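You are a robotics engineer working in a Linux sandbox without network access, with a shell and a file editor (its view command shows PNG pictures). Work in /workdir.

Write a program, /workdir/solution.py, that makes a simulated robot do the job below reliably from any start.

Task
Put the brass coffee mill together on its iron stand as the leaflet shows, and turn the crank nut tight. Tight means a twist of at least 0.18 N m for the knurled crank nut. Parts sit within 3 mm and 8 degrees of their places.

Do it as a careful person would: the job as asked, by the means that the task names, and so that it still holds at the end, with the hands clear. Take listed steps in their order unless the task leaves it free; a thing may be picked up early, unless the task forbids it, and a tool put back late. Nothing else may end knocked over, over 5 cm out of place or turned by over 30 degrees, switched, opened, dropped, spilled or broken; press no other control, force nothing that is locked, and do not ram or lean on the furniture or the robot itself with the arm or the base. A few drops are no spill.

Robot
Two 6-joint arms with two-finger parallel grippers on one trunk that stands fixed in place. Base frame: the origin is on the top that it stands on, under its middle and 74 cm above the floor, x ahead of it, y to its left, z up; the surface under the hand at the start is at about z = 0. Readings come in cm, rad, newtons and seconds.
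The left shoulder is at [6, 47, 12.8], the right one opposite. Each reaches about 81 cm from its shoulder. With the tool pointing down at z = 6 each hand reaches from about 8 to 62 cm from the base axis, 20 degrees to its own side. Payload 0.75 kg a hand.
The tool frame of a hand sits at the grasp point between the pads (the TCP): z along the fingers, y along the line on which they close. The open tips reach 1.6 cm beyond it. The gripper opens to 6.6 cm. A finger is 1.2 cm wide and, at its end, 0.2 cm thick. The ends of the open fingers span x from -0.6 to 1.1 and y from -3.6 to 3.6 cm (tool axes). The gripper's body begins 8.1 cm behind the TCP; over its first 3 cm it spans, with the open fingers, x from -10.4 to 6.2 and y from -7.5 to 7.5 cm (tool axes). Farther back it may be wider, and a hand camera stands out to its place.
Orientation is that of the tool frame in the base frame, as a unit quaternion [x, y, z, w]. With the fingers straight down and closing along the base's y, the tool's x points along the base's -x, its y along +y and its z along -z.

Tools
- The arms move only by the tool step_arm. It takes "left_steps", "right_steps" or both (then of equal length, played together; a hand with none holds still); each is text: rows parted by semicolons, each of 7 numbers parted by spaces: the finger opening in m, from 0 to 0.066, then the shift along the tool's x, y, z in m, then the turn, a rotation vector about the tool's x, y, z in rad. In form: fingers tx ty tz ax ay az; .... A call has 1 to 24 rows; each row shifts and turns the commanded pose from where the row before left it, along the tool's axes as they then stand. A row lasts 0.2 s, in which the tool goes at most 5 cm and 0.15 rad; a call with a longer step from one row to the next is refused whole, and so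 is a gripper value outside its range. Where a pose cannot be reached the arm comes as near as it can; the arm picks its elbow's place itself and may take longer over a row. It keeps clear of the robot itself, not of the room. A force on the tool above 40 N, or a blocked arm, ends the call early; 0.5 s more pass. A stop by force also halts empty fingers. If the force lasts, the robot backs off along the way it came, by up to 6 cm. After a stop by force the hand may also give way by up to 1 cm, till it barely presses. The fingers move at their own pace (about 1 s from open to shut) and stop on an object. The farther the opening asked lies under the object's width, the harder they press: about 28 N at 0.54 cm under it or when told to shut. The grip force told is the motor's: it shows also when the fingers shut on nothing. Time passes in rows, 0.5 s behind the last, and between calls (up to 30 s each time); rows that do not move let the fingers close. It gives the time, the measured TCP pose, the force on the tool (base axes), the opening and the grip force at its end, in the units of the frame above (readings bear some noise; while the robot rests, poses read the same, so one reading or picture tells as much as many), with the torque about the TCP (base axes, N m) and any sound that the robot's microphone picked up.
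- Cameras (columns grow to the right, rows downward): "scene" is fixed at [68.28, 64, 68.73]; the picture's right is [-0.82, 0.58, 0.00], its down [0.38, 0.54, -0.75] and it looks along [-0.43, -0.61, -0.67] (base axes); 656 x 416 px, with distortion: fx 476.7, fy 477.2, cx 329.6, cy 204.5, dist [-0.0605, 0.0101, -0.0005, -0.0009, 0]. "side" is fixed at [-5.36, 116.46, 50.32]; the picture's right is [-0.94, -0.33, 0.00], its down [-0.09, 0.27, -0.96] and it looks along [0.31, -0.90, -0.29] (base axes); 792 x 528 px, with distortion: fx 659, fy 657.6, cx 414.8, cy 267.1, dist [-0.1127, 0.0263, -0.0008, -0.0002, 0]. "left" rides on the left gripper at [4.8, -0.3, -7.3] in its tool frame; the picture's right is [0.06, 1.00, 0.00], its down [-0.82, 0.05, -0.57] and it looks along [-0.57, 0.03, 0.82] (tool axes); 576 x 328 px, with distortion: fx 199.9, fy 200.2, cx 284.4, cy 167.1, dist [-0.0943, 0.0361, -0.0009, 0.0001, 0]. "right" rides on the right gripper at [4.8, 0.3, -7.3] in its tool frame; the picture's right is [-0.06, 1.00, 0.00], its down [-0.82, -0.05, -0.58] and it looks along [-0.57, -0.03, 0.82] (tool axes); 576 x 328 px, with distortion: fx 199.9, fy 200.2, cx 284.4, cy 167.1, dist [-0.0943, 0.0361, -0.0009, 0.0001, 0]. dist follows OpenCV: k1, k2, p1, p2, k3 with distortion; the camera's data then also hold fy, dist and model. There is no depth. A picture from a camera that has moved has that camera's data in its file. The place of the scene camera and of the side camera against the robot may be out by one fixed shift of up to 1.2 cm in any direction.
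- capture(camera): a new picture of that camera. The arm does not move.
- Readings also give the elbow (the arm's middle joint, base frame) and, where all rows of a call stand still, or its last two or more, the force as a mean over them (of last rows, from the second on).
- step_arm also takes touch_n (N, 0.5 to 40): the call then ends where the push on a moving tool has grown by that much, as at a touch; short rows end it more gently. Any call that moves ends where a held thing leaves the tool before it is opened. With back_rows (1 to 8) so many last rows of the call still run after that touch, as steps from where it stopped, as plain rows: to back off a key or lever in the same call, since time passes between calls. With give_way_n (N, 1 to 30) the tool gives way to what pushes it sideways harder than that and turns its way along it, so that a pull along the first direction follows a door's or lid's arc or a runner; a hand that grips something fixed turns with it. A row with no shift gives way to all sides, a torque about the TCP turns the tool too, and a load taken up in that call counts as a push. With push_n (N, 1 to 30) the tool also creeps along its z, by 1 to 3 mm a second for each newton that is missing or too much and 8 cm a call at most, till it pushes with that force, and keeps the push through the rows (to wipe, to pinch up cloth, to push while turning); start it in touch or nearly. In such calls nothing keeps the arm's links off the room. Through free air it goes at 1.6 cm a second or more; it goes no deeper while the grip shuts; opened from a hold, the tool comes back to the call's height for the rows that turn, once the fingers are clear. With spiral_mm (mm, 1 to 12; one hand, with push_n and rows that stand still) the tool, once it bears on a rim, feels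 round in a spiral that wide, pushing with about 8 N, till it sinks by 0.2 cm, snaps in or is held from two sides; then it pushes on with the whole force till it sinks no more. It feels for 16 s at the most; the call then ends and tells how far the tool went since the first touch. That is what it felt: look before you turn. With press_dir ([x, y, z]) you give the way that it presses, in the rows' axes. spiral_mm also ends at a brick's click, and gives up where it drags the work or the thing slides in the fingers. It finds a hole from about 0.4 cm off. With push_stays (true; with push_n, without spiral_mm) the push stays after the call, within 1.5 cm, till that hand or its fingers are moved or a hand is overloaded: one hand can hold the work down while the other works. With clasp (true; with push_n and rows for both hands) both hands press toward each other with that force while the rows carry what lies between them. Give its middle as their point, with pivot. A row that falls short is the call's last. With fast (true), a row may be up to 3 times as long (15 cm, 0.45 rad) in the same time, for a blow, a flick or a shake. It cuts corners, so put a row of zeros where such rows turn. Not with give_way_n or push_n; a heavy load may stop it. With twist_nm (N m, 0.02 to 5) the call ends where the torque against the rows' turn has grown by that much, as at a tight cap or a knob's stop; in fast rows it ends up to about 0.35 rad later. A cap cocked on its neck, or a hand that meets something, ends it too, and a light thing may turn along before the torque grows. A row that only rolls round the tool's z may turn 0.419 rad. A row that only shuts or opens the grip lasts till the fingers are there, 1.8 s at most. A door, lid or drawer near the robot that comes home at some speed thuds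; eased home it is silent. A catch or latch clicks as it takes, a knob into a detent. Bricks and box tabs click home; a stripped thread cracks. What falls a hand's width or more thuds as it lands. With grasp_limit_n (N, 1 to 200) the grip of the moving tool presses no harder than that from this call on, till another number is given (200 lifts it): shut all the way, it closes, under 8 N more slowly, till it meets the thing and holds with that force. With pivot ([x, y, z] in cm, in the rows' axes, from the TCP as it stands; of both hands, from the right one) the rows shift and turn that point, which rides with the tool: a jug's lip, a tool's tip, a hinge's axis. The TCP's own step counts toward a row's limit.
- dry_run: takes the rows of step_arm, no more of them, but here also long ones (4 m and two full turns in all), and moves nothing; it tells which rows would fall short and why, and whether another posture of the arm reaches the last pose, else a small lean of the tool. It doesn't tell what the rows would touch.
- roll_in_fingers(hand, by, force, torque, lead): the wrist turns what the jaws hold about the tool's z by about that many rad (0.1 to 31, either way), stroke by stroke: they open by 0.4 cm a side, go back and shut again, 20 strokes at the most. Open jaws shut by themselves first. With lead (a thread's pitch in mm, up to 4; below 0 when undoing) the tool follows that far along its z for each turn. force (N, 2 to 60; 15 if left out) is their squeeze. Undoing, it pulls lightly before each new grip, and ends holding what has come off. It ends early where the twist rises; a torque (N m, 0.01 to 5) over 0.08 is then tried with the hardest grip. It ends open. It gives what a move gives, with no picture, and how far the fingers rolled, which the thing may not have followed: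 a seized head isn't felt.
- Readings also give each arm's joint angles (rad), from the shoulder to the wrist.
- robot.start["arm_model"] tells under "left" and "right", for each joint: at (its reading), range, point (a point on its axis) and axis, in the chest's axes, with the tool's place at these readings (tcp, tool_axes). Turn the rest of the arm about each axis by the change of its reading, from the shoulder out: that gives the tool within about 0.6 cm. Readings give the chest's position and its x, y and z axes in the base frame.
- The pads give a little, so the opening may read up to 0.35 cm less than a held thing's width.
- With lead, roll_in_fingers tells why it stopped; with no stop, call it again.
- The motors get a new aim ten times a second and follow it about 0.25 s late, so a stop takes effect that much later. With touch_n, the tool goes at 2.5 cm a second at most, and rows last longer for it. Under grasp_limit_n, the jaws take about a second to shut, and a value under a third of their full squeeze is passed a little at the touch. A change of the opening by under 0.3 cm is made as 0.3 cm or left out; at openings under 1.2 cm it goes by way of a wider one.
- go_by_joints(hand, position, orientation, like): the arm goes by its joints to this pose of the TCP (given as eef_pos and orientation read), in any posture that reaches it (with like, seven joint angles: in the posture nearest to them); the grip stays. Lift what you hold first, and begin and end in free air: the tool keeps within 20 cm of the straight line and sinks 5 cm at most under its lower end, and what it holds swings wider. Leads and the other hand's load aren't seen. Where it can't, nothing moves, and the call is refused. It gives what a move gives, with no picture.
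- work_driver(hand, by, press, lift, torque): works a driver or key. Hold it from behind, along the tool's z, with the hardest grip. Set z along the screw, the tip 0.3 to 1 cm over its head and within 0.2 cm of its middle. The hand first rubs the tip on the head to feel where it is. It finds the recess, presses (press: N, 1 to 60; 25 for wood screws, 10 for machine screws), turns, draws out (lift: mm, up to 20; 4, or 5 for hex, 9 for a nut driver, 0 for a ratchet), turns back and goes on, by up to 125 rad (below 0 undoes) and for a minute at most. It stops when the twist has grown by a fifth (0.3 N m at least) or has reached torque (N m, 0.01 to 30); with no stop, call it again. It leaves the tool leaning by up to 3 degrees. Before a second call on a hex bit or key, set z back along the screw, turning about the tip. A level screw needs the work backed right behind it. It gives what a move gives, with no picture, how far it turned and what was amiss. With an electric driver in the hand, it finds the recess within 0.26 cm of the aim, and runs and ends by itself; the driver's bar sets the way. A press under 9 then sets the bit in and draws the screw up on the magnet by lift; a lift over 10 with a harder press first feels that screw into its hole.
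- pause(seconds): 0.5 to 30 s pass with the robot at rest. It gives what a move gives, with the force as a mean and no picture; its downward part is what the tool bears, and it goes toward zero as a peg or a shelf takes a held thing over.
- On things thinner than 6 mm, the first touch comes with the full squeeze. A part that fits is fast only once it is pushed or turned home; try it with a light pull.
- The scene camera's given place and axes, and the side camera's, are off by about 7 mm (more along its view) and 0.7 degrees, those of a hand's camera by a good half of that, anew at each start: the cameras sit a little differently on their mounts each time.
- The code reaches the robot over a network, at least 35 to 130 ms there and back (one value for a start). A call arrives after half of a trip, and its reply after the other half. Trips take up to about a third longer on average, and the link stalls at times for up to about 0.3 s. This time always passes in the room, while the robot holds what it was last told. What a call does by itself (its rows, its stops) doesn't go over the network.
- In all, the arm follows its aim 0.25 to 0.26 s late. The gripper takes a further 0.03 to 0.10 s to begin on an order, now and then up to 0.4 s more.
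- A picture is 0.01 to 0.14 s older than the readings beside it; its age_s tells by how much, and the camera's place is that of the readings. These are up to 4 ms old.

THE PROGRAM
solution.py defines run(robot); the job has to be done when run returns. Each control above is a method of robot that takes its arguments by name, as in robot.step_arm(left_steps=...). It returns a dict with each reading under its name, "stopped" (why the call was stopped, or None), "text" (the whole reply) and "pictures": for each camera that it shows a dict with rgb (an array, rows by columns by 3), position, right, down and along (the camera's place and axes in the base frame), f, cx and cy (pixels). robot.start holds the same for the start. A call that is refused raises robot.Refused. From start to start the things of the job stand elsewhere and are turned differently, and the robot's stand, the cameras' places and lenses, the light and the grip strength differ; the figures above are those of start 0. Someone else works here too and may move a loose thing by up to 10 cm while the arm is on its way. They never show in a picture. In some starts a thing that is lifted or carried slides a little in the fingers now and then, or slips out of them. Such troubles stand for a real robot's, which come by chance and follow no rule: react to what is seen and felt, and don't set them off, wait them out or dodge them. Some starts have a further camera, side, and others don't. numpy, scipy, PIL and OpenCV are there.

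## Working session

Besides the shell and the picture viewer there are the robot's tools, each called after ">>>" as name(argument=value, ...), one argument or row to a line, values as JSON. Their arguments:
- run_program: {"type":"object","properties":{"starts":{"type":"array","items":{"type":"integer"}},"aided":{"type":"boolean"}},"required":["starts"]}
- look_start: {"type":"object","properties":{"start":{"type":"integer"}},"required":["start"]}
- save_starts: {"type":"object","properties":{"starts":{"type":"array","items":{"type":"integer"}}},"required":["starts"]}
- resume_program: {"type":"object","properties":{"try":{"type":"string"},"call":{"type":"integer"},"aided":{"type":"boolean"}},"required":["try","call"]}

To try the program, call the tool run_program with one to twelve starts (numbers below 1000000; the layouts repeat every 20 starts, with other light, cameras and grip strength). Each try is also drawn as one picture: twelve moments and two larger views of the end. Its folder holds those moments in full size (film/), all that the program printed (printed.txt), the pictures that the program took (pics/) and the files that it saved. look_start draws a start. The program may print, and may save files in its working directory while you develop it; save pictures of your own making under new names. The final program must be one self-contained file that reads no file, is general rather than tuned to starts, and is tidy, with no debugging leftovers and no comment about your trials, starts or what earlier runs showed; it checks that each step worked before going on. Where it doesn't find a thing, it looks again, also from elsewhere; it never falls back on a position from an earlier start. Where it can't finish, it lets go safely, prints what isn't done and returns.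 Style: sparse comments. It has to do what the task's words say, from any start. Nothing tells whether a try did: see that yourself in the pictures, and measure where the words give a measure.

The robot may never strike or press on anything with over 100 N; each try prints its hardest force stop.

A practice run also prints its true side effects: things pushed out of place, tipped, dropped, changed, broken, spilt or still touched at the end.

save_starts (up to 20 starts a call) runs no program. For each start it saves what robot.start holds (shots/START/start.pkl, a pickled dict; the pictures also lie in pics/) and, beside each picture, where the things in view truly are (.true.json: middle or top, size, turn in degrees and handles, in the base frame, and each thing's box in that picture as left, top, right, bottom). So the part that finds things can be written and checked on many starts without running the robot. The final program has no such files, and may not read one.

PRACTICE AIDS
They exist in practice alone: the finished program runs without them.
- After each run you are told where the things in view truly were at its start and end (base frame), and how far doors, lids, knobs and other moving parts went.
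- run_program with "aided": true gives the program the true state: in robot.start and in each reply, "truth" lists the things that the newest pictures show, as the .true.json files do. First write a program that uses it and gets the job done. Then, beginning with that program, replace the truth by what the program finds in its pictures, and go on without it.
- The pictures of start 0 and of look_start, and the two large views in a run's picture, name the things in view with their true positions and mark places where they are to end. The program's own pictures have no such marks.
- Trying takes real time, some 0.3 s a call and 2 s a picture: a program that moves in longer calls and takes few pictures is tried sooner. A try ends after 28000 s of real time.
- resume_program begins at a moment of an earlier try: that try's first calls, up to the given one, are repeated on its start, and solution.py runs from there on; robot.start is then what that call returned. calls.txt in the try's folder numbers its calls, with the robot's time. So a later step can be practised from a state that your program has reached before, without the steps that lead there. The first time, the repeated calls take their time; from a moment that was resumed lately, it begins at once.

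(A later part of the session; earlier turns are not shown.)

```bash
cd /workdir && cat src/d_arm.py src/e_map.py
```

```text
# ---------------------------------------------------------------- arm

UPPER, FORE, HAND, KINK = 30.594, 30.0, 19.97, 0.1974
Q_LOW = np.array([-2.9, -1.6, 0.5, -2.0, 0.3, -2.9])
Q_HIGH = np.array([2.9, 1.17, 2.75, 2.0, 2.12, 2.9])
STIFFNESS = np.array([43, 265, 227, 10.4, 37, 10.4])  # N m / rad
SLACK = np.array([5, 8, 10, 2, 2, 3]) * 1e-3  # how far friction lets each joint trail
# Doubt about the joints' zeros, their sag under gravity and the turn of the camera on its mount.
FLAW_SD = np.array([0.02, 0.02, 0.025, 0.05, 0.04, 0.05, 0.02, 0.02, 0.015, 0.008, 0.008, 0.008])


def chain(shoulder, q):
    """The tool's pose, and a point and the direction of each joint's axis."""
    A = rot_z(q[0])
    F = A @ rot_y(q[1] + q[2])
    G = F @ rot_z(q[3])
    R = G @ rot_y(q[4]) @ rot_z(q[5])
    elbow = shoulder + A @ rot_y(q[1] + KINK)[:, 2] * UPPER
    wrist = elbow + F[:, 2] * FORE
    return (pose(wrist + R[:, 2] * HAND, R), np.array([shoulder, shoulder, elbow, wrist, wrist, wrist]),
            np.array([UP, A[:, 1], A[:, 1], F[:, 2], G[:, 1], R[:, 2]]))


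def solve(shoulder, T):
    """Joint angles for a tool pose, elbow up; the arm is stretched out where the pose is too far."""
    w = T[:3, 3] - T[:3, 2] * HAND - shoulder
    d = np.clip(norm(w), 2.0, UPPER + FORE)
    turn, slope = np.arctan2(w[1], w[0]), np.arctan2(np.hypot(w[0], w[1]), w[2])
    a = slope - np.arccos(min(1, (UPPER ** 2 + d * d - FORE ** 2) / (2 * UPPER * d)))
    b = slope + np.arccos(min(1, (FORE ** 2 + d * d - UPPER ** 2) / (2 * FORE * d)))
    M = (rot_z(turn) @ rot_y(b)).T @ T[:3, :3]
    return np.array([turn, a - KINK, b - a + KINK, np.arctan2(M[1, 2], M[0, 2]),
                     np.arccos(np.clip(M[2, 2], -1, 1)), np.arctan2(M[2, 1], -M[2, 0])])


def flaw_basis(q):
    """How the joints' true angles depend on the arm's flaws."""
    B = np.eye(6, 9)
    B[1, 6] = (UPPER * np.sin(q[1] + KINK) + FORE * np.sin(q[1] + q[2])) / 50
    B[2, 7] = np.sin(q[1] + q[2])
    B[4, 8] = np.sin(q[1] + q[2] + q[4])
    return B


def strain(q):
    """How awkward a posture is; infinite beyond the joints' ranges."""
    if ((q < Q_LOW) | (q > Q_HIGH)).any():
        return np.inf
    return (10 * max(0, 0.8 - q[2]) + 6 * max(0, 0.55 - q[4]) + 6 * max(0, q[4] - 1.95) + 6 * max(0, q[2] - 2.5)
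            + 0.6 * q[3] ** 2 + 0.3 * q[5] ** 2)


class Arm:
    def __init__(self, robot, side):
        self.robot, self.side = robot, side
        self.part, self.hold, self.grip_width = None, None, 0.0
        start = robot.start
        self.shoulder = np.array(start['arm_model'][side]['point'][1]) + start['chest position']
        self.flaws = np.zeros(12)
        self.read(start)
        self.aim, self.lag, self.way = self.q.copy(), np.zeros(6), np.zeros(6)
        self.opening = min(self.width, 6.6)
        self.view = View(start['pictures'][side])
        self.mount = self.given_mount = inv(self.reading) @ self.view.T

    def read(self, reply):
        self.reply = reply
        R = Rotation.from_quat(reply[self.side + '_orientation']).as_matrix()
        self.reading = pose(reply[self.side + '_eef_pos'], R)
        self.q = solve(self.shoulder, self.reading)
        self.width = reply[self.side + '_width']

    def true_chain(self, q):
        return chain(self.shoulder, q + flaw_basis(q) @ self.flaws[:9])

    @property
    def tool(self):
        return self.true_chain(self.q)[0]

    def camera(self, q):
        """The camera's pose, turned on its mount about the grasp point, where the fingers fix it."""
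        return self.true_chain(q)[0] @ pose(R=rot(self.flaws[9:])) @ self.mount

    def jacobian(self, q, point):
        _, points, axes = self.true_chain(q)
        return np.vstack([np.cross(axes, point - points).T, axes.T])

    def joints(self, T):
        true = solve(self.shoulder, T)
        q = true - flaw_basis(true) @ self.flaws[:9]
        return true - flaw_basis(q) @ self.flaws[:9]

    def nearest(self, T):
        """Joint angles for this pose, drawn in towards the shoulder as far as the reach demands."""
        inward = -level(self.azimuth(T[:3, 3]))
        for k in range(40):
            q = self.joints(pose(inward * k * 0.5) @ T)
            if q[2] > 0.65:
                break
        return np.clip(q, Q_LOW + 0.02, Q_HIGH - 0.02)

    def azimuth(self, point):
        return float(np.arctan2(point[1] - self.shoulder[1], point[0] - self.shoulder[0]))

    def over(self, point, lean, turn=0.0):
        return pose(point, attitude(self.azimuth(point) + turn * DEG, lean * DEG))

    @property
    def shape(self):
        return gripper(round(self.width if self.part else self.opening, 1))

    def skin(self, q):
        """Points on the hand, on what it holds and under the forearm."""
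        T, joints, _ = self.true_chain(q)
        held = [apply(T @ self.hold, BULK[self.part].skin)] if self.part else []
        return np.vstack([apply(T, self.shape.skin), np.linspace(joints[2], joints[3], 8) - 4 * UP, *held])

    def play(self, aims, **options):
        """Sends the arm through these joint aims, one row each; says whether it ran through."""
        rows = []
        for aim in aims:
            a, b = (chain(self.shoulder, q)[0] for q in (self.aim, aim))
            step = inv(a) @ b
            turn = rotvec(step[:3, :3])
            n = int(max(norm(step[:3, 3]) / 4.8, norm(turn) / 0.145) / (3 if options.get('fast') else 1)) + 1
            for i in range(n):
                rows.append(np.r_[self.opening / 100, rot(-turn * i / n) @ step[:3, 3] / n / 100, turn / n])
            self.aim = np.array(aim)
        for k in range(0, len(rows), 24):
            text = '; '.join(' '.join('%.7f' % v for v in row) for row in rows[k:k + 24])
            before = self.tool
            self.read(self.robot.step_arm(**{self.side + '_steps': text}, **options))
            if self.reply['stopped']:
                self.resync()
            if self.part and self.width < self.grip_width - 0.7:
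                name, self.part = self.part, None
                raise Lost(name, (before[:3, 3] + self.tool[:3, 3]) / 2)
            if self.reply['stopped']:
                return False
        return True

    def resync(self):
        self.aim, self.lag, self.way = self.q.copy(), np.zeros(6), np.zeros(6)

    def follow(self, path, **options):
        """Moves through these joint angles, leading each joint by as much as it trails."""
        aims, last = [], self.q
        for q in path:
            way = np.where(np.abs(q - last) > 6e-4, np.sign(q - last), self.way)
            self.lag = self.lag + (way - self.way) * SLACK
            self.way, last = way, q
            aims.append(q + self.lag)
        done = self.play(aims, **options)
        if done:
            self.lag = self.aim - self.q
            if np.abs(self.lag).max() > 0.08:
                self.resync()
                return False
        return done

    def line(self, T, step=2.0):
        """Joint angles along the straight way to T."""
        now = self.tool
        d = np.r_[T[:3, 3] - now[:3, 3], rotvec(T[:3, :3] @ now[:3, :3].T)]
        n = int(max(norm(d[:3]) / step, norm(d[3:]) / (0.04 * step))) + 1
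        return [self.joints(nudged(now, d * (i + 1) / n)) for i in range(n)]

    def wrist_step(self, q, point, shift):
        """The change of the light wrist joints that shifts a point of the tool sideways."""
        J = self.jacobian(q, apply(self.true_chain(q)[0], point))[[0, 1, 5], 3:]
        return np.r_[0, 0, 0, np.linalg.solve(J.T @ J + 1e-3 * np.eye(3), J.T @ np.r_[shift[:2], 0])]

    def settle(self, T, point, within, height, askew=1.2 * DEG):
        """Brings a point of the tool to where it lies in the pose T."""
        for _ in range(7):
            now = self.tool
            miss = apply(T, point) - apply(now, point)
            skew = norm(rotvec(T[:3, :3] @ now[:3, :3].T))
            if abs(miss[2]) > height or norm(miss[:2]) > 0.3 or skew > askew:
                self.follow(self.line(T, 1.5))
            elif norm(miss[:2]) > within:
                self.follow([self.q + self.wrist_step(self.q, point, miss)])
            else:
                break
        return norm(apply(T, point) - apply(self.tool, point))

    def lower(self, point, depth):
        """Takes a point of the tool straight down, this deep or until it is held up; returns how deep it got."""
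        top, asked, gone, lag = apply(self.tool, point), 0.0, 0.0, self.lag
        while gone < depth - 0.08 and asked - gone < 0.7:
            step = np.clip(depth - gone, 0.15, 1.4 if 1.0 < gone < depth - 1.6 else 0.35)
            q = self.joints(raised(self.tool, -step))
            if not self.follow([q + self.wrist_step(q, point, 0.8 * (top - apply(self.tool, point)))]):
                return top[2] - apply(self.tool, point)[2]
            asked, before, gone = asked + step, gone, top[2] - apply(self.tool, point)[2]
            if gone - before > 0.7 * step:
                asked, lag = gone, self.lag
        if asked - gone > 0.3:
            self.lag = lag
            self.follow([self.q])
        return gone

    def jaws(self, opening, **options):
        self.opening = float(np.clip(opening, 0, 6.6))
        return self.play([self.aim], **options)

    def look(self):
        view = View(self.robot.capture(camera=self.side)['pictures'][self.side])
        q = solve(self.shoulder, view.T @ inv(self.given_mount))
        self.q, self.lag = q, self.lag + self.q - q
        view.arm, view.q, view.T = self, q.copy(), self.camera(q)
        view.mask_fingers(self.tool, self.width)
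        self.view = view
        return view

    def find_mount(self, views):
        for view in views:
            view.T = self.mount
        self.mount = pose(-find_fingers(views, self.width)) @ self.mount


# ---------------------------------------------------------------- map

def footprint(name, T):
    """Discs (x, y, radius) that cover a part as seen from above."""
    if name == 'crank':
        return np.c_[apply(T, np.outer(np.linspace(0, 7.27, 6), (1, 0, 0)))[:, :2], np.full(6, 1.0)]
    radius, height = SIZE[name]
    return np.array([[*apply(T, (0, 0, min(height, 5) / 2))[:2], radius]])


def gap(a, b):
    return float((np.linalg.norm(a[:, None, :2] - b[:, :2], axis=2) - a[:, 2:] - b[:, 2]).min())


class Spot:
    """Where a part rests, with the sightings that say so."""

    def __init__(self, name, T, sightings=(), support=1.0):
        self.name, self.T, self.sightings, self.support = name, T, sightings, support

    @property
    def floor(self):
        known = [s.floors[0] for s in self.sightings if s.floors[0] == s.floors[1]]
        return known[0] if known and np.ptp(known) == 0 and 3 * len(known) >= len(self.sightings) else None


class Map:
    """Tells which part lies where, and learns the flaws of both arms from the same sightings."""

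    def __init__(self, arms):
        self.arms, self.sightings, self.spots, self.past = arms, [], {}, []

    def candidates(self, name, doubt):
        """The likeliest spots of a part: where sightings at a possible height agree between pictures."""
        sightings = [s for s in self.sightings if s.name == name]
        if not sightings:
            return []
        T = np.array([s.T for s in sightings])
        z, (low, high) = T[:, 2, 3], np.array([s.floors for s in sightings]).T
        worth = np.array([s.likeness for s in sightings]) / FULL_LIKENESS[name]
        worth *= np.exp(-0.5 * ((z - np.clip(z, low, high)) / doubt) ** 2)
        ends = np.hstack([T[:, :3, 3], 3 * T[:, :3, 0] * (name == 'crank')])
        near = np.linalg.norm(ends[:, None] - ends, axis=2) < 1 + 2 * doubt
        spots = []
        for i in np.flatnonzero(worth > 0.4):
            best = {sightings[j].picture: j for j in np.argsort(worth) if near[i, j] and worth[j] > 0.3}
            chosen = sorted(best.values(), key=lambda j: -worth[j])
            support = worth[chosen] @ (0.5 ** np.arange(1, len(chosen) + 1))
            good = [sightings[j] for j in chosen if worth[j] > 0.6 * worth[chosen[0]]]
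            spots.append(Spot(name, good[0].T, good, support))
        spots.sort(key=lambda spot: -spot.support)
        kept = []
        for spot in spots:
            if all(norm(spot.T[:3, 3] - other.T[:3, 3]) > 2.5 for other in kept):
                kept.append(spot)
        return kept[:4]

    def identify(self, names, doubt=0.4):
        """Chooses a spot for as many of these parts as it can, no two in one place."""
        choices = [[]]
        for name in names:
            options = [(spot, footprint(name, spot.T)) for spot in self.candidates(name, doubt)]
            choices += [chosen + [option] for chosen in choices for option in options
                        if all(gap(option[1], taken) > -1 for _, taken in chosen)]
            choices = sorted(choices, key=lambda chosen: -sum(spot.support for spot, _ in chosen))[:60]
        self.spots = {name: spot for name, spot in self.spots.items() if name not in names}
        self.spots.update({spot.name: spot for spot, _ in choices[0]})
        self.adjust()

    def support(self, name):
        return self.spots[name].support if name in self.spots else 0.0

    def vacate(self, name):
        """Forgets that anything lies at a part's spot, keeping what it taught about the arms."""
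        if name in self.spots:
            spot = self.spots.pop(name)
            self.past.append(spot)
            area = footprint(name, spot.T)
            self.sightings = [s for s in self.sightings if gap(footprint(s.name, s.T), area) > -1]

    def adjust(self):
        spots = [spot for spot in [*self.spots.values(), *self.past] if spot.support > 0.5 and spot.sightings]
        size = 24 + 6 * len(spots)
        for _ in range(3):
            H, g = np.eye(size) * 1e-3, np.zeros(size)
            H[:24, :24] += np.diag(np.tile(FLAW_SD, 2) ** -2)
            g[:24] -= np.concatenate([arm.flaws / FLAW_SD ** 2 for arm in self.arms])
            for k, spot in enumerate(spots):
                own = 24 + 6 * k + np.arange(6)
                H[own[3:], own[3:]] += 10
                for s in spot.sightings:
                    T, tool = s.T, s.arm.true_chain(s.q)[0]
                    miss = np.r_[spot.T[:3, 3] - T[:3, 3], np.cross(T[:3, 2], spot.T[:3, 2])]
                    unturned = np.eye(6)
                    unturned[3:, 3:] -= np.outer(T[:3, 2], T[:3, 2])
                    mount = np.vstack([np.cross(tool[:3, :3].T, T[:3, 3] - tool[:3, 3]).T, tool[:3, :3]])
                    J = unturned @ np.hstack([s.arm.jacobian(s.q, T[:3, 3]) @ flaw_basis(s.q), mount, -np.eye(6)])
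                    index = np.r_[12 * self.arms.index(s.arm) + np.arange(12), own]
                    W = s.info / (1 + miss @ s.info @ miss / 12)
                    H[np.ix_(index, index)] += J.T @ W @ J
                    g[index] += J.T @ W @ miss
                if spot.floor is not None:
                    weight = np.array([0.03, 0.002, 0.002]) ** -2
                    H[own[2:5], own[2:5]] += weight
                    g[own[2:5]] += weight * np.r_[spot.floor - spot.T[2, 3], np.cross(spot.T[:3, 2], UP)[:2]]
            d = np.linalg.solve(H, g)
            for i, arm in enumerate(self.arms):
                arm.flaws = arm.flaws + d[12 * i:12 * i + 12]
            for k, spot in enumerate(spots):
                spot.T = nudged(spot.T, d[24 + 6 * k:][:6])
```

```bash
cd /workdir && cat src/f_room.py src/g_gauge.py
```

```text
# ---------------------------------------------------------------- room

MARGIN = 2.5
POLE = Shape(Drum(5, 6), Drum(2.5, 80))


def find_board(views):
    """The board's pose, from its near edge and its ends; behind it stands the leaflet, which is white too."""
    P = table_grid(0.5, BOARD_TOP)
    seen = [steeply_seen(view, P) for view in views]
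    white = (sum(whiteness(view, P) * s for view, s in zip(views, seen)) / (sum(seen) + 0.3)).astype(np.float32)
    X, Y = np.meshgrid(np.arange(-22, 22.1, 0.5), np.arange(-38, 38.1, 0.5))
    best = (-np.inf, None)
    for yaw in np.arange(-12, 13) * DEG:
        x, y = X * np.cos(yaw) + Y * np.sin(yaw), Y * np.cos(yaw) - X * np.sin(yaw)
        beyond = outside(-15 - x, np.abs(y) - 30)
        pattern = -beyond * np.exp(-beyond ** 2 / 5) * np.clip(14 - x, 0, 1)
        match = cv2.filter2D(white, -1, pattern.astype(np.float32), borderType=cv2.BORDER_CONSTANT)
        if match.max() > best[0]:
            best = (match.max(), pose(P.reshape(-1, 3)[match.argmax()] * [1, 1, 0], rot_z(yaw)))
    return best[1]


class Room:
    """What the hands have to keep clear of, and ways around it."""

    def __init__(self, arms):
        self.arms, self.map, self.board = arms, Map(arms), None
        self.stack = {'stand': np.eye(4)}

    def other(self, arm):
        return self.arms[1 - self.arms.index(arm)]

    @property
    def stand(self):
        return pose(self.map.spots['stand'].T[:3, 3])

    def things(self):
        things = {name: spot.T for name, spot in self.map.spots.items()}
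        if 'stand' in things:
            things.update({name: self.stand @ T for name, T in self.stack.items()})
        return things

    def above_floor(self, P):
        x, y, z = apply(inv(self.board), P).T
        return np.minimum(z, outside(np.abs(x) - 15, np.abs(y) - 30, z - BOARD_TOP))

    def distance(self, P, without=()):
        """How far points are from the leaflet, the camera pole and the parts."""
        x, y, z = apply(inv(self.board), P).T
        d = np.minimum(outside(0.891 * (16 - x) + 0.454 * z, np.abs(y) - 25, z - 26.5), POLE.distance(np.eye(4), P))
        for name, T in self.things().items():
            low = P[:, 2] < T[2, 3] + SIZE[name][1] + 6
            if name not in without and low.any():
                d[low] = np.minimum(d[low], BULK[name].distance(T, P[low]))
        return d

    def from_arm(self, arm, q, P):
        T, joints, _ = arm.true_chain(q)
        d = np.min([np.linalg.norm(P - c, axis=1) for c in np.linspace(joints[2], joints[3], 7)], 0) - 4.5
        near = np.linalg.norm(P - apply(T, (0, 0, -10)), axis=1) < 21
        if near.any():
            d[near] = np.minimum(d[near], arm.shape.distance(T, P[near]))
            if arm.part:
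                d[near] = np.minimum(d[near], BULK[arm.part].distance(T @ arm.hold, P[near]))
        return d

    def clearance(self, arm, path):
        """The room that an arm has at each posture of a path."""
        P, other = np.vstack([arm.skin(q) for q in path]), self.other(arm)
        d = np.min([self.distance(P), self.above_floor(P), self.from_arm(other, other.q, P) - 1], 0)
        return d.reshape(len(path), -1).min(1)

    def route(self, arm, goal):
        """The shortest of a number of ways to a posture, each by two points in the air, that keeps clear."""
        def travel(a, b):
            return np.linalg.norm(arm.skin(a)[::20] - arm.skin(b)[::20], axis=1).max()

        def between(a, b):
            return list(np.linspace(a, b, int(travel(a, b) / 2.4) + 2)[1:])

        def crowding(path):
            return 6 * (np.maximum(MARGIN - self.clearance(arm, path), 0) ** 2).sum()

        def ways_out(q):
            T, inward = arm.true_chain(q)[0], -level(q[0])
            yield 0.0, [q]
            for lift, pull in itertools.product((4, 9, 15, 22), (0, 12)):
                shares = np.linspace(0, 1, int(np.hypot(lift, pull) / 2.2) + 2)[1:]
                path = [q] + [arm.nearest(pose(s * lift * UP + s * s * pull * inward) @ T) for s in shares]
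                yield np.hypot(lift, pull) + crowding(path[1:]), path

        ways = [(a + b + travel(out[-1], back[-1]), out, back)
                for (a, out), (b, back) in itertools.product(ways_out(arm.q), ways_out(goal))]
        best = (np.inf, None)
        for cost, out, back in sorted(ways, key=lambda way: way[0]):
            if cost < best[0]:
                middle = between(out[-1], back[-1])
                best = min(best, (cost + crowding(middle), out[1:] + middle + back[-2::-1]), key=lambda way: way[0])
        room = self.clearance(arm, [arm.q] + best[1])
        if room.min() < min(room[0], room[-1], 0.8) - 0.4:
            raise Trouble('no free way for the %s hand' % arm.side)
        return best[1]

    def go(self, arm, T):
        if not arm.follow(self.route(arm, arm.nearest(T) if strain(arm.joints(T)) == np.inf else arm.joints(T))):
            raise Trouble('the %s hand was stopped on its way' % arm.side)


# ---------------------------------------------------------------- gauging a fit

def best_fit(view, shape, T, spread, good=0.5, **options):
    """Fits a shape, and tries again more widely while the fit is poor."""
    found = fit(view, shape, T, np.array(spread), **options)
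    for wider in (1.0, 2.0, 3.0):
        if found.score < good:
            again = fit(view, shape, T, np.array(spread) * wider, **options)
            found = again if again.score > found.score + 0.02 * wider else found
    return found


def spread_of(name, shift, lean, rise=None):
    return [shift, shift, shift if rise is None else rise, lean, lean, turn_spread(name, lean)]


def about(T, point):
    """Takes a small motion about a point to the same motion about the origin of T."""
    A = np.eye(6)
    A[:3, 3:] = np.cross(np.eye(3), point - T[:3, 3])
    return A


def motion(A, B, point):
    """The small motion about a point that takes pose A to pose B."""
    w = rotvec(B[:3, :3] @ A[:3, :3].T)
    return np.r_[B[:3, 3] - A[:3, 3] + np.cross(w, point - A[:3, 3]), w]


def tower_shape(stack):
    return Shape(*[solid.moved(T[2, 3]) for name, T in stack.items() if name != 'crank'
                   for solid in SHAPES[name].solids])


class Gauge:
    """Measures a part against the one it goes onto, with the cameras of both hands.

    One camera is sure across its view and unsure along it, so the two make up for each other."""

    def __init__(self, room, arm, name):
        self.room, self.arm, self.name = room, arm, name
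        self.towers = {eye: room.stand for eye in room.arms}
        self.doubt, self.score = 0.5, 0.0

    def fits(self, eye, part, mate):
        """The tower, the mate and the part in one camera's picture."""
        view, stack, arm = eye.look(), self.room.stack, self.arm
        shift = pose(self.towers[eye][:3, 3] - self.towers[arm][:3, 3])
        hand = [] if eye is arm else [(arm.shape, shift @ arm.tool)]
        tower = best_fit(view, tower_shape(stack), self.towers[eye], spread_of('stand', self.doubt, 0.01, 0.25), 0.42,
                         others=hand + [(SHAPES[self.name], shift @ part)])
        if tower.score > 0.36:
            self.towers[eye] = tower.T
        high = (0, 0, part[2, 3] - self.towers[arm][2, 3])
        part = pose(apply(self.towers[eye], high) - apply(self.towers[arm], high)) @ part if hand else part
        places = {name: self.towers[eye] @ T for name, T in stack.items()}
        around = [(SHAPES[name], T) for name, T in places.items() if name != mate and abs(T[2, 3] - part[2, 3]) < 9]
        own = best_fit(view, SHAPES[self.name], part, spread_of(self.name, 0.2 if hand else 0.12, 0.04), 0.42,
                       others=hand + around + [(SHAPES[mate], places[mate])], held=bool(eye.part))
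        under = fit(view, SHAPES[mate], places[mate], np.array(spread_of(mate, 0.07, 0.02)),
                    others=hand + around + [(SHAPES[self.name], own.T)])
        overlay(view, [tower, under, own])  # DEV
        return view, (tower, under, own)

    def __call__(self, part, mate, height):
        """The part's pose, and the point on the mate's axis at this height over the stand's foot."""
        stack, pictures = self.room.stack, []
        for eye in (self.arm, self.room.other(self.arm)):
            pictures.append(self.fits(eye, part, mate))
            if eye is self.arm and pictures[0][1][2].score > 0.4:
                part = pictures[0][1][2].T
        scores = np.array([[found.score for found in fits] for _, fits in pictures])
        if scores[:, 0].max() < 0.36:
            raise Lost('stand', self.room.stand[:3, 3])
        self.doubt, self.score = 0.25, scores[:, 2].max()
        tower = self.towers[self.arm]
        poses, point = [tower, tower @ stack[mate], part], apply(tower, (0, 0, height))
        select = np.eye(24).reshape(4, 6, 24)
        play = (0.25, 0.03) if mate == 'spindle' and 'bearing' not in stack else (0.12, 0.015)
        priors = [(select[0], np.r_[0, 0, 0, np.cross(tower[:3, 2], UP)], [0.6] * 3 + [0.012] * 3),
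                  (select[1] - select[0], np.zeros(6), spread_of(mate, play[0], play[1] * (1 + 3 * (mate == 'crank')), 0.1)),
                  (select[2], np.zeros(6), spread_of(self.name, 0.4, 0.1)),
                  (select[3], np.zeros(6), [1.0] * 3 + [0.012] * 3)]
        seen = []
        for second, (view, fits) in enumerate(pictures):
            ray = point - view.T[:3, 3]
            noise = np.diag([0.025] * 3 + [0.006] * 3) ** 2
            noise[:3, :3] += 0.012 ** 2 * np.outer(ray, ray)
            for k, found in enumerate(fits):
                if found.score > 0.33:
                    A = about(found.T, point)
                    W = np.linalg.inv(np.linalg.inv(A.T @ found.info @ A / 3 + 1e-4 * np.eye(6)) + noise)
                    seen.append((select[k] + second * select[3], motion(poses[k], found.T, point), W))
        x, trust = np.zeros(24), np.ones(len(seen))
        for _ in range(4):
            terms = [(J, z, np.diag(np.array(sd) ** -2.0)) for J, z, sd in priors]
            terms += [(J, z, W * t) for (J, z, W), t in zip(seen, trust)]
            x = np.linalg.solve(sum(J.T @ W @ J for J, _, W in terms), sum(J.T @ W @ z for J, z, W in terms))
            trust = [1 / (1 + (z - J @ x) @ W @ (z - J @ x) / 12) for J, z, W in seen]
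        self.tower, under, part = (nudged(T, about(T, point) @ d) for T, d in zip(poses, x.reshape(4, 6)))
        target = apply(under, (0, 0, height - stack[mate][2, 3]))
        if mate != 'stand':
            now = inv(self.tower) @ under
            stack[mate] = pose([*now[:2, 3], stack[mate][2, 3]], now[:3, :3])
        if self.arm.part:
            self.arm.hold = inv(self.arm.tool) @ part
        note_gauge(self, part, mate, target, height, scores, trust)  # DEV
        return part, target
```

```bash
cd /workdir && cat src/h_job.py
```

```text
# ---------------------------------------------------------------- the job

class Step:
    """How a part is held and where it goes; heights are those of its foot over the stand's.

    gates lists what it has to be threaded onto: the mate, the height at which they meet, and the aim's allowance."""

    def __init__(self, seat, gates, grip_height, leans, width):
        self.seat, self.gates, self.grip_height, self.leans, self.width = seat, gates, grip_height, leans, width
        self.opening = min(6.6, width + 2.0)
        self.hover = gates[0][1] + 2.5


TIP = 19.3
STEPS = {
    'cup': Step(1.4, [('stand', 3.6, 0.2)], 3.4, (20, 10, 30, 40), 5.1),
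    'housing': Step(5.4, [('cup', 6.2, 0.2)], 1.75, (20, 10, 30, 40), 5.1),
    'spindle': Step(5.6, [('housing', 6.6, 0.15)], 5.5, (32, 40), 1.0),
    'ring': Step(7.0, [('spindle', TIP, 0.5), ('housing', 8.0, 0.15)], 1.9, (32, 40), 4.4),
    'barrel': Step(8.0, [('spindle', TIP, 0.6), ('ring', 9.4, 0.15)], 5.3, (25, 15, 35, 45), 5.1),
    'bearing': Step(14.4, [('spindle', TIP, 0.15), ('barrel', 15.0, 0.15)], 2.15, (20, 10, 30, 40), 1.8),
    'cover': Step(15.4, [('spindle', TIP, 0.35), ('bearing', 17.2, 0.15)], 0.0, (15, 5, 25, 35), 5.1),
    'crank': Step(17.6, [('spindle', TIP, 0.1), ('spindle', 18.45, 0.25)], 0.0, (15, 5, 25, 35), 2.1),
    'nut': Step(19.0, [('crank', TIP, 0.1)], 0.85, (10, 0, 20, 30), 2.6),
}
SURE = 0.6
TWIST = 0.25  # N m, with some to spare over the 0.18 that is asked


def grip_pose(name, yaw, lean):
    """The tool's pose in a part's frame, with the fingertips clear of what the part stands on."""
    height = max(STEPS[name].grip_height, 0.12 + 0.5 * np.cos(lean) + 0.55 * np.sin(lean))
    return pose(height * UP, attitude(yaw, lean)) @ pose(-PAD)


def facing(R):
    """The way that a tool with these axes leans out."""
    return np.arctan2(R[1, 1], R[0, 1]) - np.pi / 2


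class Job:
    def __init__(self, robot):
        self.arms = [Arm(robot, 'left'), Arm(robot, 'right')]
        self.room = Room(self.arms)
        self.map, self.stack = self.room.map, self.room.stack
        self.views, self.square, self.tight = [], 0.0, False

    # ------------------------------------------------------------ finding things

    @property
    def loose(self):
        return [name for name in SHAPES if name not in self.stack and all(arm.part != name for arm in self.arms)]

    def at_side(self, arm, x, y, z, lean):
        return arm.over(np.array([x, y * np.sign(arm.shoulder[1]), z]), lean)

    def park(self, arm):
        self.room.go(arm, self.at_side(arm, 20, 36, 26, 0))

    def survey(self):
        for arm in self.arms:
            arm.opening = 6.6
            arm.follow(arm.line(self.at_side(arm, 20, 36, 24, -10), 3))
        for arm in self.arms:
            views = []
            for place in ((20, 36, 22, -10), (34, 28, 22, -10), (28, 12, 22, 0), (14, 20, 22, -5), (24, 22, 21, 22)):
                arm.follow(arm.line(self.at_side(arm, *place), 3))
                views.append(arm.look())
            arm.find_mount(views)
            arm.follow(arm.line(self.at_side(arm, 20, 38, 26, 0), 3))
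            self.views += views
        for view in self.views:
            self.map.sightings += detect(view, list(SHAPES))
        for names, doubt in ((['stand'], 2.5), (['stand'], 1.0), (SHAPES, 1.0), (SHAPES, 0.6), (SHAPES, 0.4), (SHAPES, 0.4)):
            self.map.identify(list(names), doubt)
        for view in self.views:
            view.T = view.arm.camera(view.q)
        self.room.board = find_board(self.views)
        note_map(self)  # DEV
        self.search(list(SHAPES), self.views)

    def view_worth(self, view, P):
        """How well a picture shows each of these points: near, aslant, and not behind a tall part."""
        eye = view.T[:3, 3]
        far = np.linalg.norm(P - eye, axis=1)
        slant = np.arccos((eye[2] - P[:, 2]) / far) / DEG
        worth = view.shows(view.project(P)) * np.minimum(1, (24 / far) ** 2) * np.interp(slant, (5, 25, 52, 62), (0.2, 1, 1, 0))
        for name, T in self.room.things().items():
            if name in self.stack or name == 'barrel':
                radius, height = SIZE[name]
                block = Box(T[:3, 3] - (radius, radius, 0), T[:3, 3] + (radius, radius, height))
                worth *= (block.hits(eye, P - eye)[:, 0] > 1) | (block.distance(P) < 0)
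        return worth

    def search(self, names, views=(), near=None):
        """Looks from further places until these parts are found for sure."""
        views, grid = list(views), table_grid(3, 2.5).reshape(-1, 3)
        x, y, _ = apply(inv(self.room.board), grid).T
        likely = np.exp(-np.maximum(outside(np.abs(x) - 15, np.abs(y) - 30), 0) / 6) * (x < 17)
        if near is not None:
            likely = likely * 0.1 + np.exp(-(np.linalg.norm(grid - near, axis=1) / 13) ** 2) * (x < 17)
        for _ in range(12):
            doubtful = [name for name in names if self.map.support(name) < SURE]
            if not doubtful:
                return
            weak = [apply(self.map.spots[name].T, UP) for name in doubtful if name in self.map.spots]
            P = np.vstack([grid, *weak])
            interest = likely * np.exp(-2 * sum(self.view_worth(view, grid) for view in views))
            interest = np.r_[interest / interest.sum() * (1 if len(weak) < len(doubtful) else 0.4), [0.5] * len(weak)]
            arm = self.go_and_see(P, interest, views)
            views.append(arm.look())
            self.map.sightings += detect(views[-1], ['stand'] + self.loose)
            self.map.identify(['stand'] + self.loose)
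            note_map(self, doubtful)  # DEV

    def go_and_see(self, P, interest, views):
        options = []
        for arm in [arm for arm in self.arms if not arm.part]:
            view = copy.copy(arm.view)
            for x, y, z, turn in itertools.product(range(4, 45, 8), range(-36, 37, 8), (15, 22), (-50, 0, 50)):
                T = arm.over(np.array([x, y, z]), 5, turn)
                q = arm.joints(T)
                if strain(q) < 2:
                    view.T = arm.camera(q)
                    fresh = min([1] + [norm(view.T[:3, 3] - old.T[:3, 3]) / 12 for old in views])
                    options.append((self.view_worth(view, P) @ interest * fresh, arm, q))
        for _, arm, q in sorted(options, key=lambda option: -option[0]):
            skin, other = arm.skin(q), self.room.other(arm)
            apart = self.room.from_arm(other, other.q, skin).min()
            if self.room.distance(skin).min() > 4 and (apart > 5 or not other.part):
                if apart < 15 and not other.part:
                    self.park(other)
                arm.opening = 6.6
                self.room.go(arm, arm.true_chain(q)[0])
                return arm
        raise Trouble('no place to look from')

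    # ------------------------------------------------------------ planning

    def holding(self, arm, name, hold, foot, turn=0.0):
        """The tool's pose that holds a part upright at this point, the crank in line with the spindle's square."""
        yaw = arm.azimuth(foot) - facing(hold[:3, :3].T)
        if name == 'crank':
            yaw += wrap(self.square - yaw, np.pi / 2) + turn
        return pose(foot, rot_z(yaw)) @ inv(hold)

    def postures(self, arm, name, hold):
        """The arm's joint angles as it takes a part down to its seat."""
        heights = np.linspace(STEPS[name].hover, STEPS[name].seat, 3)
        return [arm.joints(self.holding(arm, name, hold, apply(self.room.stand, h * UP))) for h in heights]

    def grip_cost(self, arm, name, G):
        path = [arm.joints(backed(G, d)) for d in (0, 3, 6)]
        cost = (strain(path[0]) + strain(path[2])) / 2
        if cost < np.inf:
            P = np.vstack([apply(backed(G, d), gripper(STEPS[name].opening).skin) for d in (0, 3, 6)])
            room = self.room.distance(P, [name]).min()
            cost += 1.5 * max(0, 2.2 - room) ** 2 + 40 * max(0, 0.4 - room)
            cost += 30 * max(0, 0.05 - self.room.above_floor(P).min())
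        return cost

    def choose_grip(self, name, T):
        """The best arm and grip for a part that lies at T, and whether that arm can also put it on."""
        options = []
        for arm, (k, lean) in itertools.product(self.arms, enumerate(STEPS[name].leans)):
            lean_cost = abs(lean - STEPS[name].leans[0]) / 15
            for yaw in np.arange(0, 360, 180 if name == 'crank' else 15):
                grip = grip_pose(name, yaw * DEG, lean * DEG)
                if yaw == 0 or name == 'crank':
                    placing = min(30, max(strain(q) for q in self.postures(arm, name, inv(grip))))
                options.append((self.grip_cost(arm, name, T @ grip) + placing + lean_cost, placing < 30, arm, grip))
        cost, direct, arm, grip = min(options, key=lambda option: option[0])
        note('grip', name, arm.side, 'lean %.0f' % (np.arccos(-grip[2, 2]) / DEG), 'cost %.1f' % cost, direct, arm.joints(T @ grip))  # DEV
        if cost == np.inf:
            raise Trouble('the %s is out of reach' % name)
        return arm, grip, direct

    def watch(self, eye, height, busy):
        """Sends the free hand to look at the tower, clear of these postures of the other; says whether it could."""
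        arm, point, options = self.room.other(eye), apply(self.room.stand, height * UP), []
        across = facing(arm.true_chain(busy[-1])[0])
        for far, lean, turn, above in itertools.product((11.5, 14.5, 18), (35, 45, 55), range(-30, 31, 15), (3, 7)):
            yaw = eye.azimuth(point) + turn * DEG
            q = eye.joints(pose(point - far * level(yaw) + above * UP, attitude(yaw, lean * DEG)))
            cost = strain(q) + 0.15 * far + 1.5 * abs(np.cos(yaw - across)) + 0.1 * above + 0.02 * abs(lean - 45)
            options.append((cost + min(1, 10 * norm(q - eye.q)), q))
        eye.opening = 6.6
        for cost, q in sorted(options, key=lambda option: option[0]):
            P = eye.skin(q)
            if (cost < np.inf and min(self.room.distance(P).min(), self.room.above_floor(P).min()) > MARGIN
                    and all(self.room.from_arm(arm, posture, P).min() > 4 for posture in [arm.q, *busy])):
                if norm(q - eye.q) > 0.06 or eye.width < 6:
                    self.room.go(eye, eye.true_chain(q)[0])
                return True
        return False

    # ------------------------------------------------------------ taking a part

    def sight(self, arm, name, T, shift, lean):
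        view = arm.look()
        around = [(SHAPES[other], U) for other, U in self.room.things().items()
                  if other != name and norm(U[:3, 3] - T[:3, 3]) < 14]
        found = best_fit(view, SHAPES[name], T, spread_of(name, shift, lean, 0.6 * shift), 0.55, others=around)
        overlay(view, [found])  # DEV
        note('sight', name, found.T[:3, 3] - T[:3, 3], 'tilt %.0f score %.2f like %.2f' % (tilt(found.T) / DEG, found.score, likeness(view, name, found)))  # DEV
        if found.score < 0.42:
            raise Lost(name, T[:3, 3])
        return found.T

    def take(self, name):
        """Picks a part up; returns the arm that holds it and whether that one reaches the tower."""
        self.search([name])
        if name not in self.map.spots:
            raise Trouble('the %s is nowhere to be seen' % name)
        spot, step = self.map.spots[name], STEPS[name]
        arm, grip, direct = self.choose_grip(name, spot.T)
        busy = [arm.joints(backed(spot.T @ grip, d)) for d in (0, 6)] + self.postures(arm, name, inv(grip))
        if not (direct and self.watch(self.room.other(arm), self.watch_height(name), busy)):
            self.park(self.room.other(arm))
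        arm.opening = step.opening
        self.room.go(arm, backed(spot.T @ grip, 6))
        flat = spot.floor is not None or name == 'spindle'
        for shift, back in ((0.4, 2.0), (0.2, 0.0)):
            spot.T = self.sight(arm, name, spot.T, shift, 0.015 if flat else shift / 4)
            arm.settle(backed(spot.T @ grip, back), PAD, 0.08 + back / 10, 0.12 + back / 5)
        note_grasp(arm, name, spot.T @ grip)  # DEV
        arm.jaws(0)
        if abs(arm.width + 0.15 - step.width) > 0.45:
            self.let_go(arm, step.opening)
            raise Lost(name, spot.T[:3, 3])
        self.map.vacate(name)
        arm.part, arm.hold, arm.grip_width = name, inv(arm.tool) @ spot.T, arm.width
        arm.follow([arm.nearest(raised(arm.tool, dz)) for dz in (0.8, 1.6, 2.5, 3.5)])
        view = arm.look()
        found = best_fit(view, SHAPES[name], arm.tool @ arm.hold, spread_of(name, 0.2, 0.05), held=True)
        overlay(view, [found])  # DEV
        note('held', name, arm.width, (inv(arm.tool) @ found.T - arm.hold)[:3, 3], 'tilt %.0f score %.2f' % (tilt(found.T) / DEG, found.score), tstr(name))  # DEV
        if found.score > 0.4:
            arm.hold = inv(arm.tool) @ found.T
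        return arm, direct

    def let_go(self, arm, opening):
        arm.part = None
        arm.jaws(opening)
        arm.follow(arm.line(backed(arm.tool, 4), 1.0))

    # ------------------------------------------------------------ putting a part on

    def watch_height(self, name):
        return 8.0 if STEPS[name].seat < 10 else 18.0

    def align(self, gauge, mate, height, allowance, attempt):
        """Brings the held part over its mate, just above this height; returns its foot's height."""
        arm, name = gauge.arm, gauge.name
        aside = level(2.4 * attempt) * 0.04 * attempt * (attempt > 1)
        turn = 7 * DEG * ((attempt + 1) // 2) * (-1) ** attempt
        for tries in range(8):
            part, target = gauge(arm.tool @ arm.hold, mate, height)
            miss = part[:3, 3] - target - aside
            over = np.clip(miss[2], 0.5, min(0.6 + norm(miss[:2]), 2.0))
            goal = self.holding(arm, name, arm.hold, target + aside + over * UP, turn)
            skew = norm(rotvec(goal[:3, :3] @ arm.tool[:3, :3].T))
            close = norm(miss[:2]) < allowance + 0.02 * tries and 0.15 < miss[2] < 0.7 + 3 * allowance
            if close and skew < (2.5 + 0.5 * tries) * DEG:
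                arm.settle(pose(-miss * [1, 1, 0]) @ arm.tool, arm.hold[:3, 3], 0.04, 0.3)
                return height + miss[2]
            if strain(arm.joints(goal)) == np.inf:
                break
            arm.settle(goal, arm.hold[:3, 3], 0.05, 0.25)
        raise Trouble('the %s cannot be lined up' % name)

    def thread(self, gauge, gate, end, last):
        """Takes the held part through a gate and down to the height end."""
        arm, (mate, height, allowance) = gauge.arm, gate
        for attempt in range(8):
            foot = self.align(gauge, mate, height, allowance, attempt)
            for _ in range(3):
                foot -= arm.lower(arm.hold[:3, 3], foot - end)
                note('lowered to %.2f of %.2f' % (foot, end), arm.reply[arm.side + '_contact_force'])  # DEV
                if foot < end + 0.25 and not last:
                    return
                part, target = gauge(arm.tool @ arm.hold, mate, height)
                miss = part[:3, 3] - target
                foot = height + miss[2]
                if foot < min(end + 0.3, height - 0.1) and norm(miss[:2]) < 0.25:
                    return
                if miss[2] > -0.3:
                    break
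                arm.settle(self.holding(arm, gauge.name, arm.hold, target + miss[2] * UP), arm.hold[:3, 3], 0.05, 0.3)
        raise Trouble('the %s does not go on' % gauge.name)

    def put_on(self, arm):
        name, step = arm.part, STEPS[arm.part]
        hover = apply(self.room.stand, step.hover * UP)
        if norm((arm.tool @ arm.hold)[:2, 3] - hover[:2]) > 2:
            self.room.go(arm, self.holding(arm, name, arm.hold, hover - 4 * level(arm.azimuth(hover))))
        self.watch(self.room.other(arm), self.watch_height(name), self.postures(arm, name, arm.hold))
        gauge = Gauge(self.room, arm, name)
        ends = [height + 0.6 for _, height, _ in step.gates[1:]] + [step.seat]
        for gate, end in zip(step.gates, ends):
            if gate is step.gates[-1] or (arm.tool @ arm.hold)[2, 3] - self.room.stand[2, 3] > gate[1] - 1:
                self.thread(gauge, gate, end, gate is step.gates[-1])
        part = arm.tool @ arm.hold
        self.let_go(arm, step.opening)
        part, seat = gauge(part, step.gates[-1][0], step.seat)
        if gauge.score < 0.35:
            raise Lost(name, seat)
        miss = part[:3, 3] - seat
        if norm(miss[:2]) > 0.35 or miss[2] > 0.4 or tilt(part) > (14 if name in ('crank', 'nut') else 6) * DEG:
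            self.map.spots[name] = Spot(name, part)
            raise Trouble('the %s is not on its seat' % name)
        self.stack[name] = pose([*(inv(gauge.tower) @ part)[:2, 3], step.seat], part[:3, :3])

    def find_square(self, arm):
        """The turn of the spindle's square, from close pictures that one hand takes from three sides."""
        top, yaws = apply(self.room.stand, 17.6 * UP), np.arange(0, 90, 5) * DEG
        square = Shape(Box((-0.34, -0.34, 0), (0.34, 0.34, 0.85), brass=False))
        thread = Lathe([(0, 0.85), (0.29, 0.85), (0.29, 1.55), (0.2, 1.7), (0, 1.7)], brass=False)
        crown = Shape(thread, SHAPES['bearing'].solids[1].moved(-3.2), SHAPES['cover'].solids[0].moved(-2.2))
        scores = np.zeros(len(yaws))
        for turn in (0, -28, 28):
            self.room.go(arm, arm.over(top + 2.5 * UP - level(arm.azimuth(top) + turn * DEG), 20, turn))
            view = arm.look()
            found = best_fit(view, crown, pose(top), spread_of('cover', 0.3, 0.01), others=[(Shape(Box((-.4, -.4, 0), (.4, .4, .85))), pose(top))])
            overlay(view, [found])  # DEV
            top = found.T[:3, 3] if found.score > 0.45 else top
            scores += [fit(view, square, pose(top, rot_z(yaw)), np.array([0.03, 0.03, 0.05, 0.003, 0.003, 0.02]),
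                           others=[(Shape(thread), pose(top))], tries=300).score for yaw in yaws]
        scores = sum(weight * np.roll(scores, k) for k, weight in zip(range(-2, 3), (1, 2, 3, 2, 1)))
        self.square = yaws[scores.argmax()]
        note('square %.0f' % (self.square / DEG), (scores * 100 / 27).astype(int), tstr('spindle'))  # DEV

    def add(self, name):
        for attempt in range(7):
            try:
                arm = next((arm for arm in self.arms if arm.part == name), None)
                if arm is None:
                    arm, direct = self.take(name)
                self.put_on(arm)
                if name == 'cover':
                    self.find_square(arm)
                return
            except Lost as lost:
                print(lost)
                self.map.vacate(lost.name)
                self.search([lost.name], near=lost.place)
            except Trouble as trouble:
                print(trouble)
        raise Trouble('the %s could not be put on' % name)

    # ------------------------------------------------------------ the nut

    def brace(self, post, arm):
        """Holds the shut fingers of one hand in the way of the crank's knob, so that the spindle cannot turn along."""
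        axis, options = apply(self.room.stand, 19.4 * UP), []
        post.opening = 0.0
        for turn, lean in itertools.product((90, 75, 105, 60, 120, 45), (48, 55, 40)):
            way = arm.azimuth(axis) - np.sign(arm.shoulder[1]) * turn * DEG
            point = axis + 7.3 * level(way)
            T = post.over(point, lean, wrap(way + np.pi - post.azimuth(point)) / 2 / DEG) @ pose((-PAD[0], 0, 0))
            room = min(self.room.distance(post.skin(post.joints(backed(T, d)))).min() for d in (0, 2, 4))
            options.append((strain(post.joints(T)) + abs(turn - 90) / 30 + abs(lean - 48) / 10 + 10 * max(0, 1.5 - room), T))
        T = min(options, key=lambda option: option[0])[1]
        self.room.go(post, backed(T, 4))
        post.settle(T, PAD, 0.2, 0.2)

    def sweep(self, arm, centre):
        """The lean of the hand on the nut and the yaws that it can pass there, clockwise."""
        post, sweeps = self.room.other(arm), []
        for lean in (0, 4, 8, 12, 16, 20, 25):
            yaws = [0.0]
            for step in (0.15, -0.15):
                yaw = 0.0
                while abs(yaw) < 2.15:
                    yaw += step
                    q = arm.joints(arm.over(centre, lean, yaw / DEG) @ pose(-PAD))
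                    if strain(q) == np.inf or q[2] < 0.58 or self.room.from_arm(post, post.q, arm.skin(q)).min() < 3:
                        break
                    yaws.append(yaw)
            sweeps.append((min(np.ptp(yaws), 2.0) - lean / 25, lean, sorted(yaws, reverse=True)))
        return max(sweeps)[1:]

    def roll(self, arm, centre, lean, yaws):
        """Joint angles that turn the hand from the first of these yaws through the others, about its pads."""
        steps = [arm.joints(backed(arm.over(centre, lean, yaw / DEG), PAD[2])) for yaw in yaws]
        path, pads = [arm.q + q - steps[0] for q in steps[1:]], apply(arm.tool, PAD)
        return [q + arm.wrist_step(q, PAD, pads - apply(arm.true_chain(q)[0], PAD)) for q in path]

    def grip_nut(self, arm, nut, lean, yaw, height):
        """Looks at the nut between the open fingers, centres them on it and shuts them; returns its pose."""
        view = arm.look()
        found = best_fit(view, SHAPES['nut'], nut, spread_of('nut', 0.2, 0.02, 0.15), held=True)
        overlay(view, [found])  # DEV
        if found.score < 0.38:
            raise Lost('nut', nut[:3, 3])
        centre = np.r_[apply(found.T, 0.7 * UP)[:2], height]
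        arm.settle(arm.over(centre, lean, yaw / DEG) @ pose(-PAD), PAD, 0.06, 0.25, 3 * DEG)
        arm.jaws(0)
        note('nut', found.T[:3, 3], '%.2f' % found.score, apply(arm.tool, PAD) - centre, arm.width, tstr('nut'), 'crank', TRUTH.get('crank', {}).get('yaw'))  # DEV
        return pose(found.T[:3, 3])

    def tighten(self):
        nut = pose((self.room.stand @ self.stack['nut'])[:3, 3])
        arm = min(self.arms, key=lambda arm: norm(arm.shoulder - nut[:3, 3]))
        self.brace(self.room.other(arm), arm)
        arm.opening = 3.8
        centre = nut[:3, 3] + 0.3 * UP
        lean, yaws = self.sweep(arm, centre)
        note('sweep', arm.side, lean, yaws[0], yaws[-1])  # DEV
        self.room.go(arm, backed(arm.over(centre, lean, yaws[0] / DEG) @ pose(-PAD), 3))
        nut = self.sight(arm, 'nut', nut, 0.4, 0.02)
        centre = nut[:3, 3] + 0.3 * UP
        arm.settle(arm.over(centre, lean, yaws[0] / DEG) @ pose(-PAD), PAD, 0.1, 0.15)
        total, stalls = 0.0, 0
        while total < 24 * np.pi:
            nut = self.grip_nut(arm, nut, lean, yaws[0], centre[2])
            start = facing(arm.tool)
            ran = arm.follow(self.roll(arm, centre, lean, yaws), twist_nm=TWIST)
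            turned = (start - facing(arm.tool) + 0.5) % (2 * np.pi) - 0.5
            total += turned
            stalls = stalls + 1 if not ran and 'torque' in arm.reply['stopped'] and turned < 0.3 else 0
            note('stroke %.0f total %.0f' % (turned / DEG, total / DEG), arm.reply[arm.side + '_wrist_torque'][2], arm.width)  # DEV
            arm.jaws(3.8)
            if stalls == 2:
                self.tight = True
                break
            arm.follow(self.roll(arm, centre, lean, np.linspace(yaws[0] - turned, yaws[0], 2 + int(turned / 0.4))), fast=True)
        self.let_go(arm, 4.6)

    def run(self):
        self.survey()
        for name in STEPS:
            if name in self.stack: continue  # DEV
            checkpoint(self, name)  # DEV
            self.add(name)
        checkpoint(self, 'tighten')  # DEV
        self.tighten()
        checkpoint(self, 'end')  # DEV
        for arm in self.arms:
            self.park(arm)


def run(robot):
    job = Job(robot)
    try:
        job.run()
    except Trouble as trouble:
        print('Not done:', trouble)
```

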